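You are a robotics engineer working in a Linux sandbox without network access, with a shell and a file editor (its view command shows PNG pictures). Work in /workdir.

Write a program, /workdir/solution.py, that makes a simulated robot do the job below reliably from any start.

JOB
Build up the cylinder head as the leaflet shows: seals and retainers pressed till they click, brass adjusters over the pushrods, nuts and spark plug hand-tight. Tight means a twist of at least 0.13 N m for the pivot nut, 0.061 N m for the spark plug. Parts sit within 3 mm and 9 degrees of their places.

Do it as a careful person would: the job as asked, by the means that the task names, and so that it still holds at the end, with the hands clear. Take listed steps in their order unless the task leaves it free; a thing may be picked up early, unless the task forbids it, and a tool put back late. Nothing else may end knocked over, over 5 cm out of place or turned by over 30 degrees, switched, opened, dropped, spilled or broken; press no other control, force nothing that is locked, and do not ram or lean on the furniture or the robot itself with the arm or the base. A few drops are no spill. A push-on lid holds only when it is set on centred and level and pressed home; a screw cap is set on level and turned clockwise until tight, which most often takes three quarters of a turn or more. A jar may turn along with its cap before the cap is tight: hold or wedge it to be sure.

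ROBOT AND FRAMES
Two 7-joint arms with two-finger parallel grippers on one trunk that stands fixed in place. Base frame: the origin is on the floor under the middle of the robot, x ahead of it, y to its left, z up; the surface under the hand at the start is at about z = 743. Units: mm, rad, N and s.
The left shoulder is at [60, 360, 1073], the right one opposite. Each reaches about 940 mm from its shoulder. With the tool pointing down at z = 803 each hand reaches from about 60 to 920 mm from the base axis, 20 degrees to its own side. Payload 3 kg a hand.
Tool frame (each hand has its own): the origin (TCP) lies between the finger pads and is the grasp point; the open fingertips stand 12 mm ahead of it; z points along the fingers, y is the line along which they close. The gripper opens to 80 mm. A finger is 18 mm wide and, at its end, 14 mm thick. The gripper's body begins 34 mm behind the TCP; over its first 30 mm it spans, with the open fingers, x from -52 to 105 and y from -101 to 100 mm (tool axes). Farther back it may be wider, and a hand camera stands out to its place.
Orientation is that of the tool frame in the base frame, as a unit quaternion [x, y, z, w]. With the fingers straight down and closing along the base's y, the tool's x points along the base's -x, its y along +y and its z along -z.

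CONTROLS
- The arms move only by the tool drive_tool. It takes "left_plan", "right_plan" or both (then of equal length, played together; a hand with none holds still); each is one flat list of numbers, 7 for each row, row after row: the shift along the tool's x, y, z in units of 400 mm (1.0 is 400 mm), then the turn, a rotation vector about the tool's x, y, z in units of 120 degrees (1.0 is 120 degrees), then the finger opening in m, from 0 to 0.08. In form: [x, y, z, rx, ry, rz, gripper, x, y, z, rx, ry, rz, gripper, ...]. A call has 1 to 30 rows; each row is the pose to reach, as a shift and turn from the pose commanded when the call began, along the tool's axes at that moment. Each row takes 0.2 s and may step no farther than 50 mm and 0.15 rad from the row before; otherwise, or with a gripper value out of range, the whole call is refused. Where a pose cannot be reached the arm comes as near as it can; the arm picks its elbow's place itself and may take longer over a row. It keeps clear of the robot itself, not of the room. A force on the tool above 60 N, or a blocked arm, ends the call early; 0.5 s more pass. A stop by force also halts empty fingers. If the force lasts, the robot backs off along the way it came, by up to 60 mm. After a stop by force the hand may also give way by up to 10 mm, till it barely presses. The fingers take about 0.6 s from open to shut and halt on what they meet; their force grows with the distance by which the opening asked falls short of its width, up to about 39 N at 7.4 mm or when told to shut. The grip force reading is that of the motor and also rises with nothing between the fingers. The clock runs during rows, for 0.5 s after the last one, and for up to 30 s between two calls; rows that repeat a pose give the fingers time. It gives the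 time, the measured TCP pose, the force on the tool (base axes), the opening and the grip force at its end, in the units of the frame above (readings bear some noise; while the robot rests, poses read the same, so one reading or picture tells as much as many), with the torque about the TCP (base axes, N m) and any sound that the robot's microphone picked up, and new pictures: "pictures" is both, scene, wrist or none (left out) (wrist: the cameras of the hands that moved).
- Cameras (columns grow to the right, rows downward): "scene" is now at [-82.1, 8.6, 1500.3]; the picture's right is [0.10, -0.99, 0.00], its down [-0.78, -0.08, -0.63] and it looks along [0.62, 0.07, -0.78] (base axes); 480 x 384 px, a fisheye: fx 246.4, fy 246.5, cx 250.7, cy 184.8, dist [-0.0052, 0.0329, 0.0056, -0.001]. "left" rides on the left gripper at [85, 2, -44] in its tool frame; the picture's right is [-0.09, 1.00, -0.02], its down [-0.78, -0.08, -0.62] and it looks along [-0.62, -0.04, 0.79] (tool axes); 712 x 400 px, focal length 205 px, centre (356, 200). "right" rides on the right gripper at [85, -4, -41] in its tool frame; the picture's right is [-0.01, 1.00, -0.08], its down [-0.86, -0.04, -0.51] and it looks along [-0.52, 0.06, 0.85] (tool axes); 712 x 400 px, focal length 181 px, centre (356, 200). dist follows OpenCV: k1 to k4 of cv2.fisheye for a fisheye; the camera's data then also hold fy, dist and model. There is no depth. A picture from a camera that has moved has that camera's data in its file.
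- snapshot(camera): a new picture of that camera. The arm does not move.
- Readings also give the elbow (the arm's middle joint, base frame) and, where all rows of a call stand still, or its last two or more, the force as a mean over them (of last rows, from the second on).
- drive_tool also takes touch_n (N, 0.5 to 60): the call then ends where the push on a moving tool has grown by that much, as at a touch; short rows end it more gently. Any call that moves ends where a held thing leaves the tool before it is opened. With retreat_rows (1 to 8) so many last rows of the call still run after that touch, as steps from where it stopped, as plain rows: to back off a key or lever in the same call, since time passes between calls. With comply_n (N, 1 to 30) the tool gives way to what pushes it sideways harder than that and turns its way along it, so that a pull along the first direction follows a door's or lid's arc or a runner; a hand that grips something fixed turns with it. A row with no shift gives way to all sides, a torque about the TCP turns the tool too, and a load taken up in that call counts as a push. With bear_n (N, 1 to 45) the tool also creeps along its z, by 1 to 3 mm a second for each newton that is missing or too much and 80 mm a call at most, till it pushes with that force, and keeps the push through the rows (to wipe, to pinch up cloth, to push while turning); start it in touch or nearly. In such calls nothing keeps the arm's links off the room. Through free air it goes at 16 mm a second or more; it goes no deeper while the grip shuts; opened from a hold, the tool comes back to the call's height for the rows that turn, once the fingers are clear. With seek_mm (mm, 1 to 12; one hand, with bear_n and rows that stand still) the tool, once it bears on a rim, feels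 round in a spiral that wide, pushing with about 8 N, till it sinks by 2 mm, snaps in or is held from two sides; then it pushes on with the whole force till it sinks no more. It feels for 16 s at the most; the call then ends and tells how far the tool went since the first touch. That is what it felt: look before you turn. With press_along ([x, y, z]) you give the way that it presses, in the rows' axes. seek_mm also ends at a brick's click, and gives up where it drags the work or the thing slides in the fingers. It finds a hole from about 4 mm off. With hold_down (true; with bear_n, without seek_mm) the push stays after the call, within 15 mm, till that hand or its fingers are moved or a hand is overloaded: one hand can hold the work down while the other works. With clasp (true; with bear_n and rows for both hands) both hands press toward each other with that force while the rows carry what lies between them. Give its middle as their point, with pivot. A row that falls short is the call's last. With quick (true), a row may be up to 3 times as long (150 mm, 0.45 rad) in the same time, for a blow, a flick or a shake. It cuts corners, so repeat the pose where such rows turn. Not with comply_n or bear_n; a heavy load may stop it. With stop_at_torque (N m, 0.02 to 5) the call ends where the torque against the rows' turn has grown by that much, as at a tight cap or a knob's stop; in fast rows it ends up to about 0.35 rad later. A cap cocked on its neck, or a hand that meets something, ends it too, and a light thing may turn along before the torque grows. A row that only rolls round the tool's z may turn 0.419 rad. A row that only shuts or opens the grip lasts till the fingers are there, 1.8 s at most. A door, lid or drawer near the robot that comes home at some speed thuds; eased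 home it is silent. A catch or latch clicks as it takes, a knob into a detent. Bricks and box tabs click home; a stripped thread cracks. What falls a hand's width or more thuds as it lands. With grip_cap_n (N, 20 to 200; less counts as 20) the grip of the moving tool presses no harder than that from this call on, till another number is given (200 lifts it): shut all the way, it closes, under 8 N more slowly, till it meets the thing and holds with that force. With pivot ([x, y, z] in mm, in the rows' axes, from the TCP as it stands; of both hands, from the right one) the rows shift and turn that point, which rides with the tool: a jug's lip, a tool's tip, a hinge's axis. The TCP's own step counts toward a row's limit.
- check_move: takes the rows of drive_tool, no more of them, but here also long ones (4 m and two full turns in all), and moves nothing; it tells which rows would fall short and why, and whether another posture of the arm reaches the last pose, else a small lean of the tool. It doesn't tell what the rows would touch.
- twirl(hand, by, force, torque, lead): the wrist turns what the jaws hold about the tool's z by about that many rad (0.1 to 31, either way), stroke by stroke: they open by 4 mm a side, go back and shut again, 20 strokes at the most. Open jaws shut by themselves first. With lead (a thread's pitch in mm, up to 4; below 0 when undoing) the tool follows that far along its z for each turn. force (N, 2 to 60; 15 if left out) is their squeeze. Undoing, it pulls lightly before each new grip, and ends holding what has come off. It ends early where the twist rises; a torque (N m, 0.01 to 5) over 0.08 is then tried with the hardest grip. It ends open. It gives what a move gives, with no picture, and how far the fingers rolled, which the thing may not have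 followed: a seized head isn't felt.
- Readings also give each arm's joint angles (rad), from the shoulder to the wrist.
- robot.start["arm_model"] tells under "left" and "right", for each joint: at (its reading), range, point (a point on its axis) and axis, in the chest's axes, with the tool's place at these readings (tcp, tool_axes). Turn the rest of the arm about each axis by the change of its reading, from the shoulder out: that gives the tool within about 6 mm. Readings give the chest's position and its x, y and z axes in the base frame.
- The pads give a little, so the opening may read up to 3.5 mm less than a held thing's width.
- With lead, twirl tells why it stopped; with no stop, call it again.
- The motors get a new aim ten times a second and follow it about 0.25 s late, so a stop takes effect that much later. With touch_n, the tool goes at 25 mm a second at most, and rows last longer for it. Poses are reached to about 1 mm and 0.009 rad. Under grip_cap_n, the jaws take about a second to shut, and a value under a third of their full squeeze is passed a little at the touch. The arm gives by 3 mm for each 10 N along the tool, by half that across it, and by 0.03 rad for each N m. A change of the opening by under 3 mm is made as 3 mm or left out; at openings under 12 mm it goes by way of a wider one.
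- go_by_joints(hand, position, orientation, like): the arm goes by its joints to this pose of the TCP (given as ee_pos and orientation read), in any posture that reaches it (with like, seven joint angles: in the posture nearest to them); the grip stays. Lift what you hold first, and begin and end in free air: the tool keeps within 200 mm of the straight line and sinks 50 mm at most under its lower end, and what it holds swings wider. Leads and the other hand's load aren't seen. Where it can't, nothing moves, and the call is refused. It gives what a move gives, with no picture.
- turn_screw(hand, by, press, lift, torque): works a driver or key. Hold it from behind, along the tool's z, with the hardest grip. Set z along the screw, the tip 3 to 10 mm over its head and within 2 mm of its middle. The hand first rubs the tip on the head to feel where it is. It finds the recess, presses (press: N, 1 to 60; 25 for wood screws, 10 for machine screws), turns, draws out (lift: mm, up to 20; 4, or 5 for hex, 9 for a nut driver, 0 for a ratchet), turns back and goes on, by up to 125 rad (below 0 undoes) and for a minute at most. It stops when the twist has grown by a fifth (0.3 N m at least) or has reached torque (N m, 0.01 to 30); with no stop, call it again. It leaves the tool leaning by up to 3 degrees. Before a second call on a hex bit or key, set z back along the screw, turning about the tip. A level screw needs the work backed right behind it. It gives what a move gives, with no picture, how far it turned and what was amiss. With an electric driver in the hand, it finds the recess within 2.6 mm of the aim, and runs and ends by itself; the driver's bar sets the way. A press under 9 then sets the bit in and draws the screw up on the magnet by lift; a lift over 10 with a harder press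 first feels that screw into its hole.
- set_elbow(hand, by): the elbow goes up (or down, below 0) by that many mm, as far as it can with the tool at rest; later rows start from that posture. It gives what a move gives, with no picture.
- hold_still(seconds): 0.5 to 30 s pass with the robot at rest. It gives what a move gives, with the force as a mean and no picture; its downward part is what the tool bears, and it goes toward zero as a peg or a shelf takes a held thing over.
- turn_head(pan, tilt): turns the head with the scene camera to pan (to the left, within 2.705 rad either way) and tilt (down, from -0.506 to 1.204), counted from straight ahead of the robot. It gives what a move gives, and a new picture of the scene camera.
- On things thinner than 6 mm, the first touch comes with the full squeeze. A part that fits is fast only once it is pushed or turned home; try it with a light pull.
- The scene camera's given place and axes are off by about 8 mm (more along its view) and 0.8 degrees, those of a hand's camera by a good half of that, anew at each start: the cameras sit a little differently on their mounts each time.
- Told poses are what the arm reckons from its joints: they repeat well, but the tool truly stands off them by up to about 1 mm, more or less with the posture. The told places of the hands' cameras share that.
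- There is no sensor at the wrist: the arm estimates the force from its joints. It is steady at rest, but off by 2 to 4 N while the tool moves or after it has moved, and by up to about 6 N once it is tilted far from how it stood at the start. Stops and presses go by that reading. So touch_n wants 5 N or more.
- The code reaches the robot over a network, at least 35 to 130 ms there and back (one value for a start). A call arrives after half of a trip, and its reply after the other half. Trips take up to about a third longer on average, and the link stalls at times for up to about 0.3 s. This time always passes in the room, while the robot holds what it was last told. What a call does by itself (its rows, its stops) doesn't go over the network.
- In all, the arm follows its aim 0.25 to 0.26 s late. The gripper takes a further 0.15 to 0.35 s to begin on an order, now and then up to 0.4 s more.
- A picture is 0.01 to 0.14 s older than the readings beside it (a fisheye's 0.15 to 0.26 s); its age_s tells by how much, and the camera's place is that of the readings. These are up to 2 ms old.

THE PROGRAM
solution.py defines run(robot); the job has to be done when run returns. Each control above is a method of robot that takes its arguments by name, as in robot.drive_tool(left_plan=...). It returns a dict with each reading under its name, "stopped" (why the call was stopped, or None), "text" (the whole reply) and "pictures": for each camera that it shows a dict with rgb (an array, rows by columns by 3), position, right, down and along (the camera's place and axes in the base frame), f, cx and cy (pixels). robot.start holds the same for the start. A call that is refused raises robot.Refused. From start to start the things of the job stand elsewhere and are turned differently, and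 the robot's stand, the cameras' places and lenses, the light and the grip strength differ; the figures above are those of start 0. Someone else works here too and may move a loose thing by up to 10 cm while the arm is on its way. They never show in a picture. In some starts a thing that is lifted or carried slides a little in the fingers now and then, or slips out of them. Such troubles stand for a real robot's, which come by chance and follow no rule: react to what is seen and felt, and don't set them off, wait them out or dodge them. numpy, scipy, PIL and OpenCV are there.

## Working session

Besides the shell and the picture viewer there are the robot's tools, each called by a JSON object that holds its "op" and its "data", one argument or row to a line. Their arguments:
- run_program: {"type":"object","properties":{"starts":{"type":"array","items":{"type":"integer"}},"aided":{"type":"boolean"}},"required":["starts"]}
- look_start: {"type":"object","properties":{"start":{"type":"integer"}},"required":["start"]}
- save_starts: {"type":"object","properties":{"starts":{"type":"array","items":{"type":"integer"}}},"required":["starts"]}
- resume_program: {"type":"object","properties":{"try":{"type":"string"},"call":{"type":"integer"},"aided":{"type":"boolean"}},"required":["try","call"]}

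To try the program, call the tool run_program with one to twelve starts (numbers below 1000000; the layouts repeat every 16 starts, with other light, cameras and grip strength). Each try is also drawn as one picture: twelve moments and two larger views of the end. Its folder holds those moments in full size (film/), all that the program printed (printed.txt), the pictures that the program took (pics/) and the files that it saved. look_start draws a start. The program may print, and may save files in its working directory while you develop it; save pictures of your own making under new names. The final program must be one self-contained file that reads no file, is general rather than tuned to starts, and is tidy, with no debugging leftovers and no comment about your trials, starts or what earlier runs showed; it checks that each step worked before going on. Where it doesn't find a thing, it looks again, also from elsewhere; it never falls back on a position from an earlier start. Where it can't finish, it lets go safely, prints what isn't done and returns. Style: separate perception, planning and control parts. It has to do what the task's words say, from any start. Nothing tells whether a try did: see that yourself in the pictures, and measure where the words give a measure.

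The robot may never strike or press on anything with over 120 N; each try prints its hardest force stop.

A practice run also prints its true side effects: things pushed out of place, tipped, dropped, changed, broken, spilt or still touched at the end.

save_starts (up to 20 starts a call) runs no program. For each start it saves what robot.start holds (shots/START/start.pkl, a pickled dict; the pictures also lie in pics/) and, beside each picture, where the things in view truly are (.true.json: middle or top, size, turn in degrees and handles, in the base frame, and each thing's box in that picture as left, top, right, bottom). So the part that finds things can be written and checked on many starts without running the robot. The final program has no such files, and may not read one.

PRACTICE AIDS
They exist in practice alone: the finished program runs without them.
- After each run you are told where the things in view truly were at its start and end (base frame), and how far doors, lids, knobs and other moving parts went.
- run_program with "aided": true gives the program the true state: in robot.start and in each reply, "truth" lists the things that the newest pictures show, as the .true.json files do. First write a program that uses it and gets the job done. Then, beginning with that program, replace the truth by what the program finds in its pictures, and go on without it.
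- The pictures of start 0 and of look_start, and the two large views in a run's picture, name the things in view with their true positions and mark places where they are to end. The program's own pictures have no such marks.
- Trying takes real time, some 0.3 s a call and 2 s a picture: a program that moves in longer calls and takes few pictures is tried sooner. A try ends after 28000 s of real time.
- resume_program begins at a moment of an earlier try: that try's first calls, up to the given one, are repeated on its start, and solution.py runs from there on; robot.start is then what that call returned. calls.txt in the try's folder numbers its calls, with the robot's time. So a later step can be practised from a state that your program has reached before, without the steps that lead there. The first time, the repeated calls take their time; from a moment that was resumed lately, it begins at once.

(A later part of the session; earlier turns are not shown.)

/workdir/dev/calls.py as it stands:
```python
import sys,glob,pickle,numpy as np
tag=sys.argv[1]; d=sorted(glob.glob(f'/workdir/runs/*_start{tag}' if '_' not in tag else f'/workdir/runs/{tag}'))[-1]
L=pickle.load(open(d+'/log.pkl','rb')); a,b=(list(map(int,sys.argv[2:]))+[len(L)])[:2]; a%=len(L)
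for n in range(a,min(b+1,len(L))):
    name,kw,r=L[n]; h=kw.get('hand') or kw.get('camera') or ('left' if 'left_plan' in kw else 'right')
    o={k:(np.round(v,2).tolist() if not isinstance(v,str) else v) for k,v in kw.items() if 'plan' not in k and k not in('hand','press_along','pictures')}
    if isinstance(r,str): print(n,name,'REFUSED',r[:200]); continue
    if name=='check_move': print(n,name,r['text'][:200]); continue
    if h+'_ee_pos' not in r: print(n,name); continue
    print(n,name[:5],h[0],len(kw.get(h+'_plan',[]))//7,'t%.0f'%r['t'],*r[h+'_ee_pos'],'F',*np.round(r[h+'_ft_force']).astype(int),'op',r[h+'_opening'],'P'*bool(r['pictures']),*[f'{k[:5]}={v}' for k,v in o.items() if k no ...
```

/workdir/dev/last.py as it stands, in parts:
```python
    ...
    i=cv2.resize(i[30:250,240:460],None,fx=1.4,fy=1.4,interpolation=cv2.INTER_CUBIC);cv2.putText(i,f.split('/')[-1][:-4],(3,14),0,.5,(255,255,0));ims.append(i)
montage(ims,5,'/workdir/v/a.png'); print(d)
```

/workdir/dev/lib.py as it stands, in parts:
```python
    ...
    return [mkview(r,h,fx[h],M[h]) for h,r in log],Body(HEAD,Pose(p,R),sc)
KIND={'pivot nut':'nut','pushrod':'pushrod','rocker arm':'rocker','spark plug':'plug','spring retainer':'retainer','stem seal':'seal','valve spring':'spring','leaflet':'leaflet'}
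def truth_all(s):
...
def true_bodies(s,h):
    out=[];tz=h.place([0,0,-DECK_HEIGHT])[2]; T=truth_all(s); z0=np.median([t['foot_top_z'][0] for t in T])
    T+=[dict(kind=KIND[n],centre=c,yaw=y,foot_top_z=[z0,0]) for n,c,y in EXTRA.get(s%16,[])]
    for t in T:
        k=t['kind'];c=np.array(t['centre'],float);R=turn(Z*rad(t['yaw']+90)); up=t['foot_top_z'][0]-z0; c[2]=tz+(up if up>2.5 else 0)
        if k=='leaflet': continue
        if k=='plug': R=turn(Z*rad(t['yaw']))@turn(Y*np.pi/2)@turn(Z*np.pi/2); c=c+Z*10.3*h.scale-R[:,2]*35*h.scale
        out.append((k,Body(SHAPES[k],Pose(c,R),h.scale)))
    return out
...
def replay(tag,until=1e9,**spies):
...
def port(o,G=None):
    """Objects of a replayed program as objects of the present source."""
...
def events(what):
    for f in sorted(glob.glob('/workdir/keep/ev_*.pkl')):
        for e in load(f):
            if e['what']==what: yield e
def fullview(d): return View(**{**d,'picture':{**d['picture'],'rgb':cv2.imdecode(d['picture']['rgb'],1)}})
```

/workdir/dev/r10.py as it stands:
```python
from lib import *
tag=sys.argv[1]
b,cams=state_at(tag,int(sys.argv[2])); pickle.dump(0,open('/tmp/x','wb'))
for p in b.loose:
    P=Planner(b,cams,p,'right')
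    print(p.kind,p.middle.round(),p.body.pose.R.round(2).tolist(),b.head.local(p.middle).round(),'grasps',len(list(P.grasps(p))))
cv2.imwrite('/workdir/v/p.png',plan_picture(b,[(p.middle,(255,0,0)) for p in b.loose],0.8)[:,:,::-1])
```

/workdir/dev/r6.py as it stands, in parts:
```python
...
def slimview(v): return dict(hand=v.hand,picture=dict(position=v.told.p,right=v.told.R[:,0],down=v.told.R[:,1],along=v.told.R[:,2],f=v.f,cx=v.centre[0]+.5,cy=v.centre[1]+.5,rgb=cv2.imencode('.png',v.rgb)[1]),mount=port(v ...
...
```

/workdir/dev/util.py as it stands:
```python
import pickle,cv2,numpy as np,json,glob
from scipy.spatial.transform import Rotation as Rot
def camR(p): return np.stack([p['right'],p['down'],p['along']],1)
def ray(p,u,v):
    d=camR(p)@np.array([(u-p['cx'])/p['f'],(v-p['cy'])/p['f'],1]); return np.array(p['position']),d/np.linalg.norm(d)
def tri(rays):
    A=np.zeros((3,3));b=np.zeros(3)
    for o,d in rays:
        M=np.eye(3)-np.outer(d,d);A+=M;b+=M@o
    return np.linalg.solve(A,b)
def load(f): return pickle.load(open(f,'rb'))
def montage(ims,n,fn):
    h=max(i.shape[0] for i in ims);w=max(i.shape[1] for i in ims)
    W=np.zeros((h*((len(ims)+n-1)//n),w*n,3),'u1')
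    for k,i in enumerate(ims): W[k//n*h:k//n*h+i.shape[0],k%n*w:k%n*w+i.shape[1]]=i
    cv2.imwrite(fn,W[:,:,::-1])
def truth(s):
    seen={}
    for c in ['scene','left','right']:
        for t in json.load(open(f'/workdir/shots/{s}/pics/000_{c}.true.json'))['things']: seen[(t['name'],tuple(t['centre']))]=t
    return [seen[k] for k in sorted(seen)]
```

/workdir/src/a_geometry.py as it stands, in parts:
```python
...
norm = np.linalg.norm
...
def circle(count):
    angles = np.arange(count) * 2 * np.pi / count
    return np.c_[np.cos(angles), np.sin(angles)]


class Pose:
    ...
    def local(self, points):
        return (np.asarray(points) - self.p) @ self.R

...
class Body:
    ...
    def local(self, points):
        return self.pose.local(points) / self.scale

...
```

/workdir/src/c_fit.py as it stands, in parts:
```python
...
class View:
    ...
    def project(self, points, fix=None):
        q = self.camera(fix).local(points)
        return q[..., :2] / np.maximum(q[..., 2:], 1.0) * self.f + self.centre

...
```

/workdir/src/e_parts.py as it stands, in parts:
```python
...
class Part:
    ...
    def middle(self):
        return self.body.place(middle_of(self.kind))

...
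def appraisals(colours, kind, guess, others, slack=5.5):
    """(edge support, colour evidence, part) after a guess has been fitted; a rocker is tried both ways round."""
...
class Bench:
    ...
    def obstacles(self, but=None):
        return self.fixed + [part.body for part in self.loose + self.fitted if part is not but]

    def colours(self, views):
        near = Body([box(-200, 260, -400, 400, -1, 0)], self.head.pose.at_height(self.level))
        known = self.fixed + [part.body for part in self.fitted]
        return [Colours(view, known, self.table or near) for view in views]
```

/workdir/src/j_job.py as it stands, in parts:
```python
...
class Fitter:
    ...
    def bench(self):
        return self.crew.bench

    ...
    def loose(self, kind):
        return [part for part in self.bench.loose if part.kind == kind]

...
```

```bash
cd /workdir/dev && cat > r11.py <<'EOF'
from lib import *
import io,contextlib
from r6h import slimview
for tag in sys.argv[1:]:
    out=[]
    def on_s(R,r,view,part,bench):
        if part.disturbed or r is None:
            out.append(dict(what='sight',tag=tag,n=R.n,view=slimview(view),part=port(part,R.G),index=bench.loose.index(part),bench=port(bench,R.G),seen=r and port(r,R.G),truth=R.log[R.n][2].get('truth',[])))
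    def on_f(R,r,views,bench,kinds,middle,reach,tumbled=False):
        if tumbled and sum(e['what']=='search' for e in out)<9: out.append(dict(what='search',tag=tag,n=R.n,views=[slimview(v) for v in views],bench=port(bench,R.G),kinds=kinds,middle=middle,reach=reach,found=port(r,R.G),truth=sum((e[2].get('truth',[]) for e in R.log[R.n-5:R.n+1]),[])))
    with contextlib.redirect_stdout(io.StringIO()): replay(tag,sighted=on_s,find_parts=on_f)
    pickle.dump(out,open(f'/workdir/keep/ev_d{tag}.pkl','wb'))
EOF
(echo 'from lib import *'; grep '^def slimview' r6.py) > r6h.py
(python3 r11.py 77 78 79 80 &) ; python3 r11.py 82 84 86 90; sleep 20; ls -la ../keep/ev_d*; python3 calls.py 82 15 | cut -c1-150
```

```text
-rw-r--r-- 1 agent agent 25890352 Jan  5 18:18 ../keep/ev_d77.pkl
-rw-r--r-- 1 agent agent  8280806 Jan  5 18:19 ../keep/ev_d78.pkl
-rw-r--r-- 1 agent agent 14258420 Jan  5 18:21 ../keep/ev_d79.pkl
-rw-r--r-- 1 agent agent  1324792 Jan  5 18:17 ../keep/ev_d82.pkl
-rw-r--r-- 1 agent agent 13905474 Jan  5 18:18 ../keep/ev_d84.pkl
-rw-r--r-- 1 agent agent 32144070 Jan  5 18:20 ../keep/ev_d86.pkl
-rw-r--r-- 1 agent agent  9981043 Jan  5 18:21 ../keep/ev_d90.pkl
15 drive r 8 t46 482.8 85.4 983.6 F 0 0 1 op 79.9 P   
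16 drive r 17 t64 329.8 -540.1 1109.6 F 2 0 1 op 79.9    
17 set_e r 0 t66 330.2 -539.9 1110.1 F 0 1 2 op 79.9  by=250   
18 check_move every row is in reach
19 drive l 16 t70 577.1 162.2 809.6 F -1 -1 1 op 22.1 P   
20 drive l 14 t73 578.5 160.2 760.7 F -1 0 1 op 22.1 P   
21 drive l 2 t75 578.7 160.2 759.8 F -1 0 2 op 11.8 P   
22 drive l 16 t79 569.4 121.4 917.4 F -1 0 -1 op 0.0   thud 
23 drive l 4 t80 569.4 121.4 917.4 F -1 0 -1 op 0.0    
24 drive l 10 t83 540.4 113.7 913.6 F 0 -1 1 op 79.5 P   
25 drive l 15 t87 556.3 148.3 913.6 F -1 -2 0 op 79.5 P   
26 drive l 22 t92 561.8 92.7 913.3 F -2 0 1 op 79.5 P   
27 drive l 15 t96 329.5 539.7 1109.5 F 1 -2 0 op 79.5    
28 set_e l 0 t98 329.7 539.5 1110.2 F -1 -2 0 op 79.5  by=250   
29 check_move every row is in reach
30 drive r 18 t102 578.6 -114.6 809.3 F -1 -1 1 op 21.8 P   
31 drive r 14 t106 577.9 -113.7 759.7 F 0 -1 0 op 21.8 P   
32 drive r 2 t107 577.8 -113.8 759.8 F 0 -1 0 op 11.5 P   
33 drive r 25 t113 550.0 52.2 901.6 F 0 1 1 op 11.5    
34 drive r 6 t115 550.1 51.6 887.7 F 1 0 1 op 11.5 P   
35 drive r 2 t116 550.2 51.9 886.5 F 1 0 1 op 11.5    
36 drive r 16 t120 550.4 52.1 848.6 F 0 1 2 op 11.5  TOUCH  
37 drive r 2 t121 549.6 51.5 848.0 F -1 0 1 op 20.4    
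38 drive r 4 t122 549.4 51.4 891.9 F 1 0 1 op 20.4    
39 drive r 4 t124 554.7 53.1 911.3 F 1 0 0 op 49.6 P   
40 drive r 5 t126 554.8 53.3 884.7 F 1 -1 1 op 17.5 P   
41 drive r 9 t128 553.5 53.0 858.5 F 0 0 1 op 17.5    
42 drive r 2 t129 553.5 53.0 858.6 F 1 0 1 op 9.1    
43 drive r 4 t131 553.9 53.5 856.2 F 1 -1 1 op 9.1  TOUCH  
44 drive r 1 t131 554.0 53.3 856.0 F -1 -1 6 op 9.1    
45 drive r 1 t132 554.0 53.4 855.8 F -3 -4 12 op 9.1    
46 drive r 1 t133 554.0 53.3 855.0 F -2 -3 16 op 9.1   snap 
47 drive r 3 t134 554.1 53.3 855.1 F 1 -1 2 op 9.0    
48 drive r 5 t136 553.7 53.1 911.6 F 1 0 -1 op 9.1    
49 drive r 3 t137 553.8 53.2 911.7 F 0 0 0 op 50.3 P   
50 drive r 18 t164 330.6 -541.0 1107.9 F 0 2 2 op 50.3    
51 set_e r 0 t165 331.0 -540.7 1108.1 F 1 -1 0 op 50.3  by=250   
```

```bash
cd /workdir/dev && cat > r12.py <<'EOF'
from lib import *
ims=[]
for e in events('sight'):
    p=e['part']; T=[t for t in e['truth'] if KIND[t['name']]==p.kind]
    t=min(T,key=lambda t:norm(t['centre']-p.middle)) if T else None
    s=e['seen']; v=fullview(e['view'])
    if t is None or norm(t['centre']-p.middle)>25: print(e['tag'],e['n'],p.kind,'ABSENT','seen' if s else ''); continue
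    hz=t['centre'][2]-e['bench'].level
    print(e['tag'],e['n'],p.kind,'true h %.1f'%hz,'ext',np.ptp(t['foot_top_z']),'yaw',t['yaw'],'| believed up %.0f off %.1f'%(p.uprightness,norm(t['centre']-p.middle)),'| seen',s and 'up %.0f off %.1f'%(s.uprightness,norm(t['centre']-s.middle)))
    if sum(k==(e['tag'],p.kind) for k,_ in ims)<2 and (p.uprightness<.5 or (s and s.uprightness<.5) or p.kind=='retainer' and hz>7) and p.kind!='plug':
        c=v.project(np.array(t['centre'])); im=cv2.getRectSubPix(v.rgb,(70,70) if p.kind!='rocker' else (130,130),tuple(c)); im=cv2.resize(im,(280,280),interpolation=cv2.INTER_CUBIC)[::-1,::-1].copy()
        cv2.putText(im,f"{e['tag']} {e['n']}",(3,16),0,.55,(255,0,0),1); ims.append(((e['tag'],p.kind),im))
montage([i for _,i in ims],5,'/workdir/v/a.png')
EOF
python3 r12.py; python3 r10.py 82 1000 | grep seal
```

```text
77 28 seal true h 5.9 ext 12.0 yaw -20.0 | believed up 1 off 0.1 | seen up 1 off 0.2
77 53 seal true h 5.9 ext 12.0 yaw -122.0 | believed up 1 off 1.6 | seen None
77 63 seal ABSENT 
77 85 seal true h 5.9 ext 12.0 yaw -118.0 | believed up 1 off 0.7 | seen up 1 off 0.4
77 93 seal true h 5.9 ext 12.0 yaw -138.0 | believed up 1 off 0.7 | seen up 1 off 0.7
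77 136 spring true h 10.9 ext 32.0 yaw -89.0 | believed up 0 off 1.0 | seen up 0 off 1.2
77 138 spring true h 10.9 ext 32.0 yaw -89.0 | believed up 0 off 1.2 | seen up 0 off 1.4
77 146 spring true h 13.9 ext 28.0 yaw -162.0 | believed up 1 off 14.0 | seen up 1 off 0.9
78 62 seal true h 5.6 ext 12.0 yaw -25.0 | believed up 1 off 0.6 | seen up 1 off 0.6
78 123 spring true h 13.6 ext 29.0 yaw 105.0 | believed up 1 off 1.0 | seen up 1 off 1.3
78 173 retainer true h 4.6 ext 9.0 yaw 24.0 | believed up 1 off 0.5 | seen up 1 off 0.9
78 251 rocker true h 9.6 ext 19.0 yaw -133.0 | believed up 1 off 0.5 | seen up 1 off 1.2
78 305 nut true h 6.6 ext 14.0 yaw -55.0 | believed up 1 off 0.6 | seen up 1 off 0.6
79 57 seal true h 4.8 ext 10.0 yaw -36.0 | believed up 1 off 0.8 | seen up 1 off 1.0
79 104 spring true h 11.8 ext 25.0 yaw -125.0 | believed up 1 off 1.0 | seen up 1 off 1.5
79 137 retainer true h 8.8 ext 20.0 yaw 89.0 | believed up 1 off 4.9 | seen up 1 off 5.0
79 145 retainer true h 3.8 ext 8.0 yaw -78.0 | believed up 1 off 1.0 | seen up 1 off 1.9
79 205 rocker true h 7.8 ext 17.0 yaw 178.0 | believed up 1 off 1.5 | seen up 1 off 0.7
79 222 rocker true h 6.8 ext 23.0 yaw -89.0 | believed up 0 off 1.7 | seen up 0 off 5.5
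79 224 rocker true h 6.8 ext 23.0 yaw -89.0 | believed up 0 off 5.5 | seen up 0 off 12.5
79 226 rocker true h 6.8 ext 23.0 yaw -89.0 | believed up 0 off 12.5 | seen up 0 off 9.8
79 235 rocker true h 6.8 ext 23.0 yaw -92.0 | believed up -0 off 8.9 | seen up -1 off 3.4
79 239 rocker true h 6.8 ext 23.0 yaw -92.0 | believed up -1 off 3.4 | seen up 0 off 1.5
79 242 rocker true h 6.8 ext 23.0 yaw -92.0 | believed up 0 off 1.5 | seen up -1 off 1.4
79 248 rocker true h 6.8 ext 23.0 yaw -92.0 | believed up -1 off 1.4 | seen up 0 off 1.4
79 251 rocker true h 6.8 ext 23.0 yaw -92.0 | believed up 0 off 1.4 | seen up 0 off 4.7
79 254 rocker true h 6.8 ext 23.0 yaw -92.0 | believed up 0 off 4.7 | seen up 0 off 1.5
79 257 rocker true h 6.8 ext 23.0 yaw -92.0 | believed up 0 off 1.5 | seen up 0 off 4.7
79 260 rocker true h 6.8 ext 23.0 yaw -92.0 | believed up 0 off 4.7 | seen up 0 off 1.1
79 263 rocker true h 6.8 ext 23.0 yaw -92.0 | believed up 0 off 1.1 | seen up -1 off 1.2
79 266 rocker true h 6.8 ext 23.0 yaw -92.0 | believed up -1 off 1.2 | seen up 0 off 1.4
79 269 rocker true h 6.8 ext 23.0 yaw -92.0 | believed up 0 off 1.4 | seen up -1 off 0.7
79 272 rocker true h 6.8 ext 23.0 yaw -92.0 | believed up -1 off 0.7 | seen up 0 off 2.0
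79 275 rocker true h 6.8 ext 23.0 yaw -92.0 | believed up 0 off 2.0 | seen up 0 off 4.4
80 57 seal true h 4.1 ext 11.0 yaw 68.0 | believed up 1 off 1.5 | seen up 1 off 1.6
80 102 spring true h 9.1 ext 30.0 yaw -160.0 | believed up 0 off 1.7 | seen up 0 off 2.0
80 104 spring true h 9.1 ext 30.0 yaw -160.0 | believed up 0 off 2.0 | seen up 0 off 2.2
80 112 spring ABSENT seen
80 159 retainer true h 3.1 ext 9.0 yaw 75.0 | believed up 1 off 1.1 | seen up 1 off 0.9
80 234 rocker true h 7.1 ext 18.0 yaw 171.0 | believed up 1 off 2.2 | seen up 1 off 2.2
80 248 rocker true h 7.1 ext 18.0 yaw 143.0 | believed up 1 off 2.2 | seen up 1 off 1.1
80 298 nut ABSENT 
80 341 nut true h 5.1 ext 13.0 yaw -132.0 | believed up 0 off 2.3 | seen up 1 off 1.5
80 343 nut true h 5.1 ext 13.0 yaw -132.0 | believed up 1 off 1.5 | seen up 1 off 1.7
80 386 plug true h 9.1 ext 31.0 yaw -88.0 | believed up 0 off 2.0 | seen up 0 off 3.4
84 56 seal true h 4.4 ext 11.0 yaw -125.0 | believed up 1 off 0.8 | seen up 1 off 1.0
84 105 spring true h 9.4 ext 23.0 yaw 67.0 | believed up 0 off 0.6 | seen up 0 off 1.2
84 107 spring true h 9.4 ext 23.0 yaw 67.0 | believed up 0 off 1.2 | seen up 0 off 1.2
84 115 spring true h 8.4 ext 25.0 yaw 83.0 | believed up -0 off 5.3 | seen up -0 off 1.4
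84 123 spring true h 11.4 ext 26.0 yaw -150.0 | believed up 1 off 11.1 | seen up 0 off 4.6
84 127 spring true h 11.4 ext 26.0 yaw -150.0 | believed up 0 off 4.6 | seen up 1 off 0.3
84 129 spring true h 11.4 ext 26.0 yaw -150.0 | believed up 1 off 0.3 | seen up 1 off 0.8
84 175 retainer true h 2.4 ext 7.0 yaw -111.0 | believed up 1 off 1.1 | seen up 1 off 0.8
84 207 pushrod ABSENT 
84 214 pushrod true h 1.4 ext 7.0 yaw -110.0 | believed up 0 off 1.9 | seen up 0 off 1.9
84 223 pushrod true h 1.4 ext 7.0 yaw -97.0 | believed up -0 off 1.7 | seen up -0 off 1.8
84 255 rocker true h 7.4 ext 17.0 yaw -151.0 | believed up 1 off 0.9 | seen up 1 off 1.3
84 301 nut true h 5.4 ext 13.0 yaw -108.0 | believed up 1 off 0.7 | seen up 1 off 0.7
84 333 plug true h 8.4 ext 19.0 yaw -11.0 | believed up 0 off 1.4 | seen up 0 off 1.1
86 49 seal true h 2.3 ext 11.0 yaw 20.0 | believed up 1 off 2.7 | seen up 1 off 2.7
86 125 spring true h 7.3 ext 27.0 yaw -143.0 | believed up 0 off 2.5 | seen up 0 off 2.1
86 134 spring true h 10.3 ext 25.0 yaw -3.0 | believed up 1 off 10.3 | seen up 1 off 2.5
86 175 retainer true h 8.3 ext 27.0 yaw -166.0 | believed up 1 off 4.8 | seen up 1 off 8.2
86 181 retainer true h 7.3 ext 25.0 yaw 145.0 | believed up 1 off 7.3 | seen None
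86 380 retainer true h 7.3 ext 25.0 yaw 145.0 | believed up 1 off 3.8 | seen None
86 422 retainer true h 7.3 ext 25.0 yaw 145.0 | believed up 1 off 5.5 | seen None
86 433 retainer true h 7.3 ext 25.0 yaw 145.0 | believed up 1 off 3.5 | seen None
90 54 seal true h 4.3 ext 11.0 yaw 78.0 | believed up 1 off 1.3 | seen up 1 off 1.4
90 101 spring ABSENT 
90 105 spring true h 12.3 ext 27.0 yaw 71.0 | believed up 1 off 1.2 | seen up 1 off 1.0
90 148 retainer true h 3.3 ext 8.0 yaw -80.0 | believed up 1 off 1.1 | seen up 1 off 1.5
90 218 rocker true h 7.3 ext 16.0 yaw -134.0 | believed up 0 off 1.1 | seen up 0 off 1.3
90 229 rocker true h 7.3 ext 16.0 yaw -134.0 | believed up -0 off 1.4 | seen up -0 off 1.5
90 239 rocker true h 8.3 ext 18.0 yaw -89.0 | believed up 1 off 4.7 | seen up 1 off 1.6
90 286 nut true h 5.3 ext 13.0 yaw 18.0 | believed up 1 off 1.2 | seen up 1 off 1.3
90 316 plug true h 9.3 ext 31.0 yaw -171.0 | believed up 0 off 0.8 | seen up 0 off 2.5
90 326 plug true h 9.3 ext 31.0 yaw 168.0 | believed up 0 off 4.5 | seen up 0 off 1.5
seal [570. 150. 750.] [[-0.95, -0.0, -0.3], [-0.3, -0.0, 0.95], [-0.0, 1.0, 0.0]] [ 13. 110. -76.] grasps 0
```

View /workdir/v/a.png

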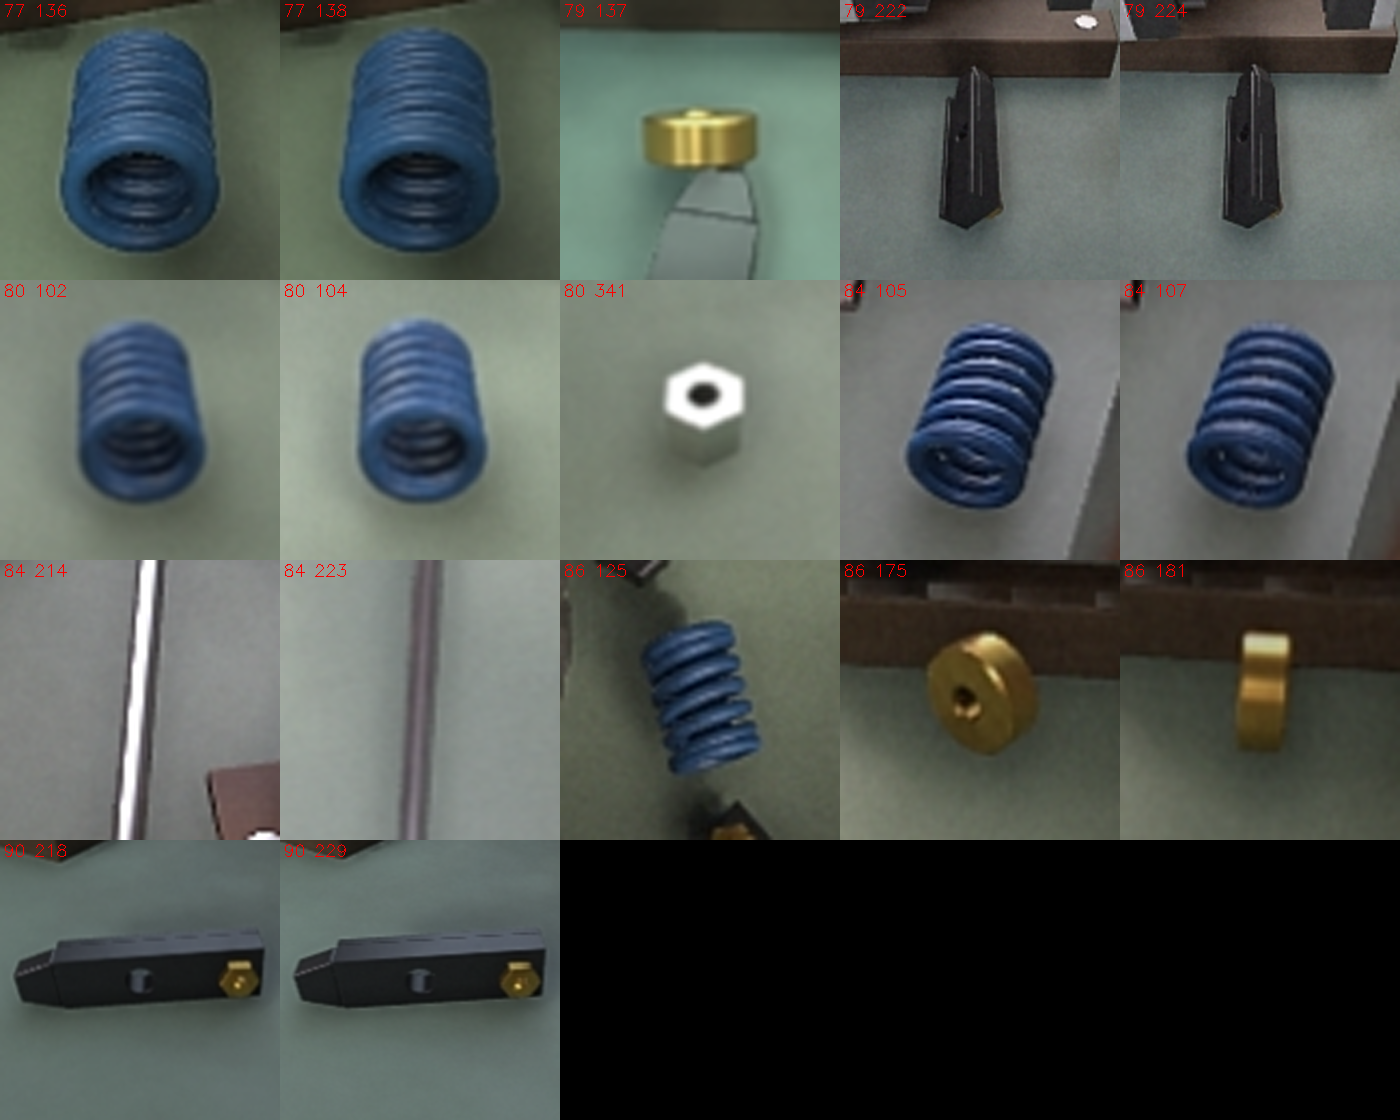

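View /workdir/v/p.png

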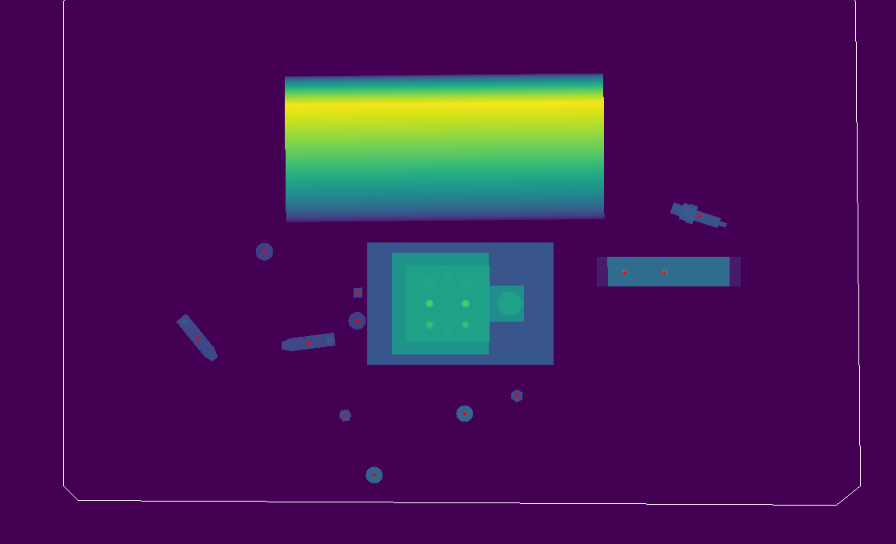

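```bash
cd /workdir/dev && cat > r13.py <<'EOF'
from lib import *
ims=[]
for e in events('sight'):
    if (e['tag'],e['n']) in (('77',53),('77',63),('80',298),('84',207)):
        v=fullview(e['view']); p=e['part']; b=e['bench']; p=b.loose[e['index']]
        print(e['tag'],e['n'],p.middle.round(),b.head.local(p.middle).round(),[(round(s,2),round(c,2)) for s,c,f in appraisals(b.colours([v]),p.kind,p.body,b.obstacles(but=p))])
        im=v.rgb.copy(); cv2.circle(im,tuple(v.project(p.middle).astype(int)),22,(255,0,0)); ims.append(im[::-1,::-1])
montage(ims,2,'/workdir/v/a.png')
EOF
python3 r13.py; python3 calls.py 77 45 95 | cut -c1-130
```

```text
77 53 [668. 163. 744.] [ 83.  25. -77.] [(np.float64(0.43), np.float64(-0.34))]
77 63 [668. 163. 744.] [ 84.  25. -77.] [(np.float64(0.0), np.float64(0.0))]
80 298 [ 541. -263.  770.] [-50. -98. -57.] [(np.float64(0.07), np.float64(0.0))]
84 207 [ 710. -360.  788.] [  46. -213.  -35.] [(np.float64(0.14), np.float64(-0.31))]
45 drive l 1 t129 556.3 132.4 852.4 F -4 4 23 op 10.2   snap 
46 drive l 3 t130 556.4 132.4 852.6 F 0 0 0 op 10.2    
47 drive l 5 t132 556.1 132.6 911.6 F 0 1 0 op 10.2    
48 drive l 3 t134 556.4 131.7 912.0 F 0 1 0 op 50.2 P   
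49 check_move every row is in reach
50 drive l 13 t139 679.6 -87.4 879.6 F 1 2 0 op 24.3 P   
51 drive l 14 t143 679.5 -86.6 830.1 F -1 1 0 op 24.3 P   
52 drive l 2 t144 679.5 -86.6 830.6 F 0 1 1 op 5.4 P   
53 drive l 21 t149 668.1 150.0 858.0 F 0 2 0 op 5.4 P   
54 drive l 16 t153 678.7 -87.3 872.6 F 0 0 0 op 5.4    
55 drive l 17 t157 679.7 -86.8 830.8 F 0 0 6 op 5.1    
56 drive l 1 t158 679.7 -86.9 830.8 F 1 0 0 op 5.1    
57 drive l 2 t159 679.7 -86.9 830.8 F 1 0 0 op 16.3    
58 drive l 3 t161 679.6 -86.8 861.0 F 0 1 1 op 16.3    
59 drive l 10 t164 639.0 156.0 908.8 F 0 0 0 op 80.0 P   
60 drive l 14 t167 655.9 190.1 908.1 F 1 1 0 op 80.0 P   
61 drive l 22 t172 659.8 133.4 908.6 F -1 1 1 op 80.0 P   
62 check_move every row is in reach
63 drive l 17 t178 678.3 165.2 806.5 F 1 0 0 op 21.8 P   
64 drive l 10 t181 639.3 156.3 908.1 F 0 1 0 op 80.0 P   
65 drive l 14 t185 656.8 190.7 907.6 F 1 1 0 op 80.0 P   
66 drive l 22 t190 660.0 135.0 908.5 F 1 1 1 op 80.0 P   
67 check_move left hand would fall short: row 7, 8 (row 7: joint 7 at its end (1 is at the shoulder); short by 24.0 mm and 1.78 ra
68 check_move left hand would fall short: row 8, 9 (row 8: joint 7 at its end (1 is at the shoulder); short by 13.0 mm and 1.518 r
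69 check_move left hand would fall short: row 8, 9 (row 8: joint 7 at its end (1 is at the shoulder); short by 11.0 mm and 1.239 r
70 check_move left hand would fall short: row 5, 6 (row 5: joint 7 at its end (1 is at the shoulder); short by 25.0 mm and 1.78 ra
71 check_move left hand would fall short: row 6, 7 (row 6: joint 7 at its end (1 is at the shoulder); short by 13.0 mm and 1.518 r
72 check_move left hand would fall short: row 6, 7 (row 6: joint 7 at its end (1 is at the shoulder); short by 11.0 mm and 1.239 r
73 check_move left hand would fall short: row 5, 6 (row 5: joint 7 at its end (1 is at the shoulder); short by 25.0 mm and 1.78 ra
74 check_move left hand would fall short: row 6, 7 (row 6: joint 7 at its end (1 is at the shoulder); short by 13.0 mm and 1.518 r
75 check_move left hand would fall short: row 6, 7 (row 6: joint 7 at its end (1 is at the shoulder); short by 11.0 mm and 1.257 r
76 check_move left hand would fall short: row 5, 6 (row 5: joint 7 at its end (1 is at the shoulder); short by 30.0 mm and 2.059 r
77 check_move left hand would fall short: row 5, 6 (row 5: joint 7 at its end (1 is at the shoulder); short by 31.0 mm and 2.077 r
78 check_move left hand would fall short: row 8, 9 (row 8: joint 7 at its end (1 is at the shoulder); short by 8.0 mm and 0.977 ra
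79 check_move left hand would fall short: row 6, 7 (row 6: joint 7 at its end (1 is at the shoulder); short by 9.0 mm and 0.977 ra
80 check_move left hand would fall short: row 6, 7 (row 6: joint 7 at its end (1 is at the shoulder); short by 13.0 mm and 1.518 r
81 check_move left hand would fall short: row 6, 7 (row 6: joint 7 at its end (1 is at the shoulder); short by 11.0 mm and 1.257 r
82 check_move left hand would fall short: row 5, 6, 7 (row 5: joint 7 at its end (1 is at the shoulder); short by 18.0 mm and 2.05
83 check_move left hand would fall short: row 5, 6, 7 (row 5: joint 7 at its end (1 is at the shoulder); short by 17.0 mm and 2.05
84 check_move every row is in reach
85 drive l 14 t197 709.9 98.1 806.6 F 0 1 0 op 22.4 P   
86 drive l 14 t201 710.1 99.0 756.1 F 0 1 1 op 22.4 P   
87 drive l 2 t203 710.4 98.9 756.5 F 0 1 0 op 11.8 P   
88 drive l 20 t207 463.2 -37.8 776.2 F 0 1 1 op 11.8    
89 drive l 11 t210 463.3 -38.1 756.7 F 1 1 1 op 11.8  TOUCH  
90 drive l 2 t211 463.3 -38.2 756.6 F 1 1 1 op 23.0    
91 drive l 4 t213 463.0 -37.7 794.2 F 1 2 0 op 23.0    
92 check_move every row is in reach
93 drive l 7 t215 461.4 -39.0 804.9 F -1 1 1 op 31.0 P   
94 drive l 14 t219 461.5 -39.2 754.0 F 1 0 0 op 31.0 P   
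95 drive l 2 t220 461.5 -39.3 754.1 F 0 0 0 op 12.2 P   
```

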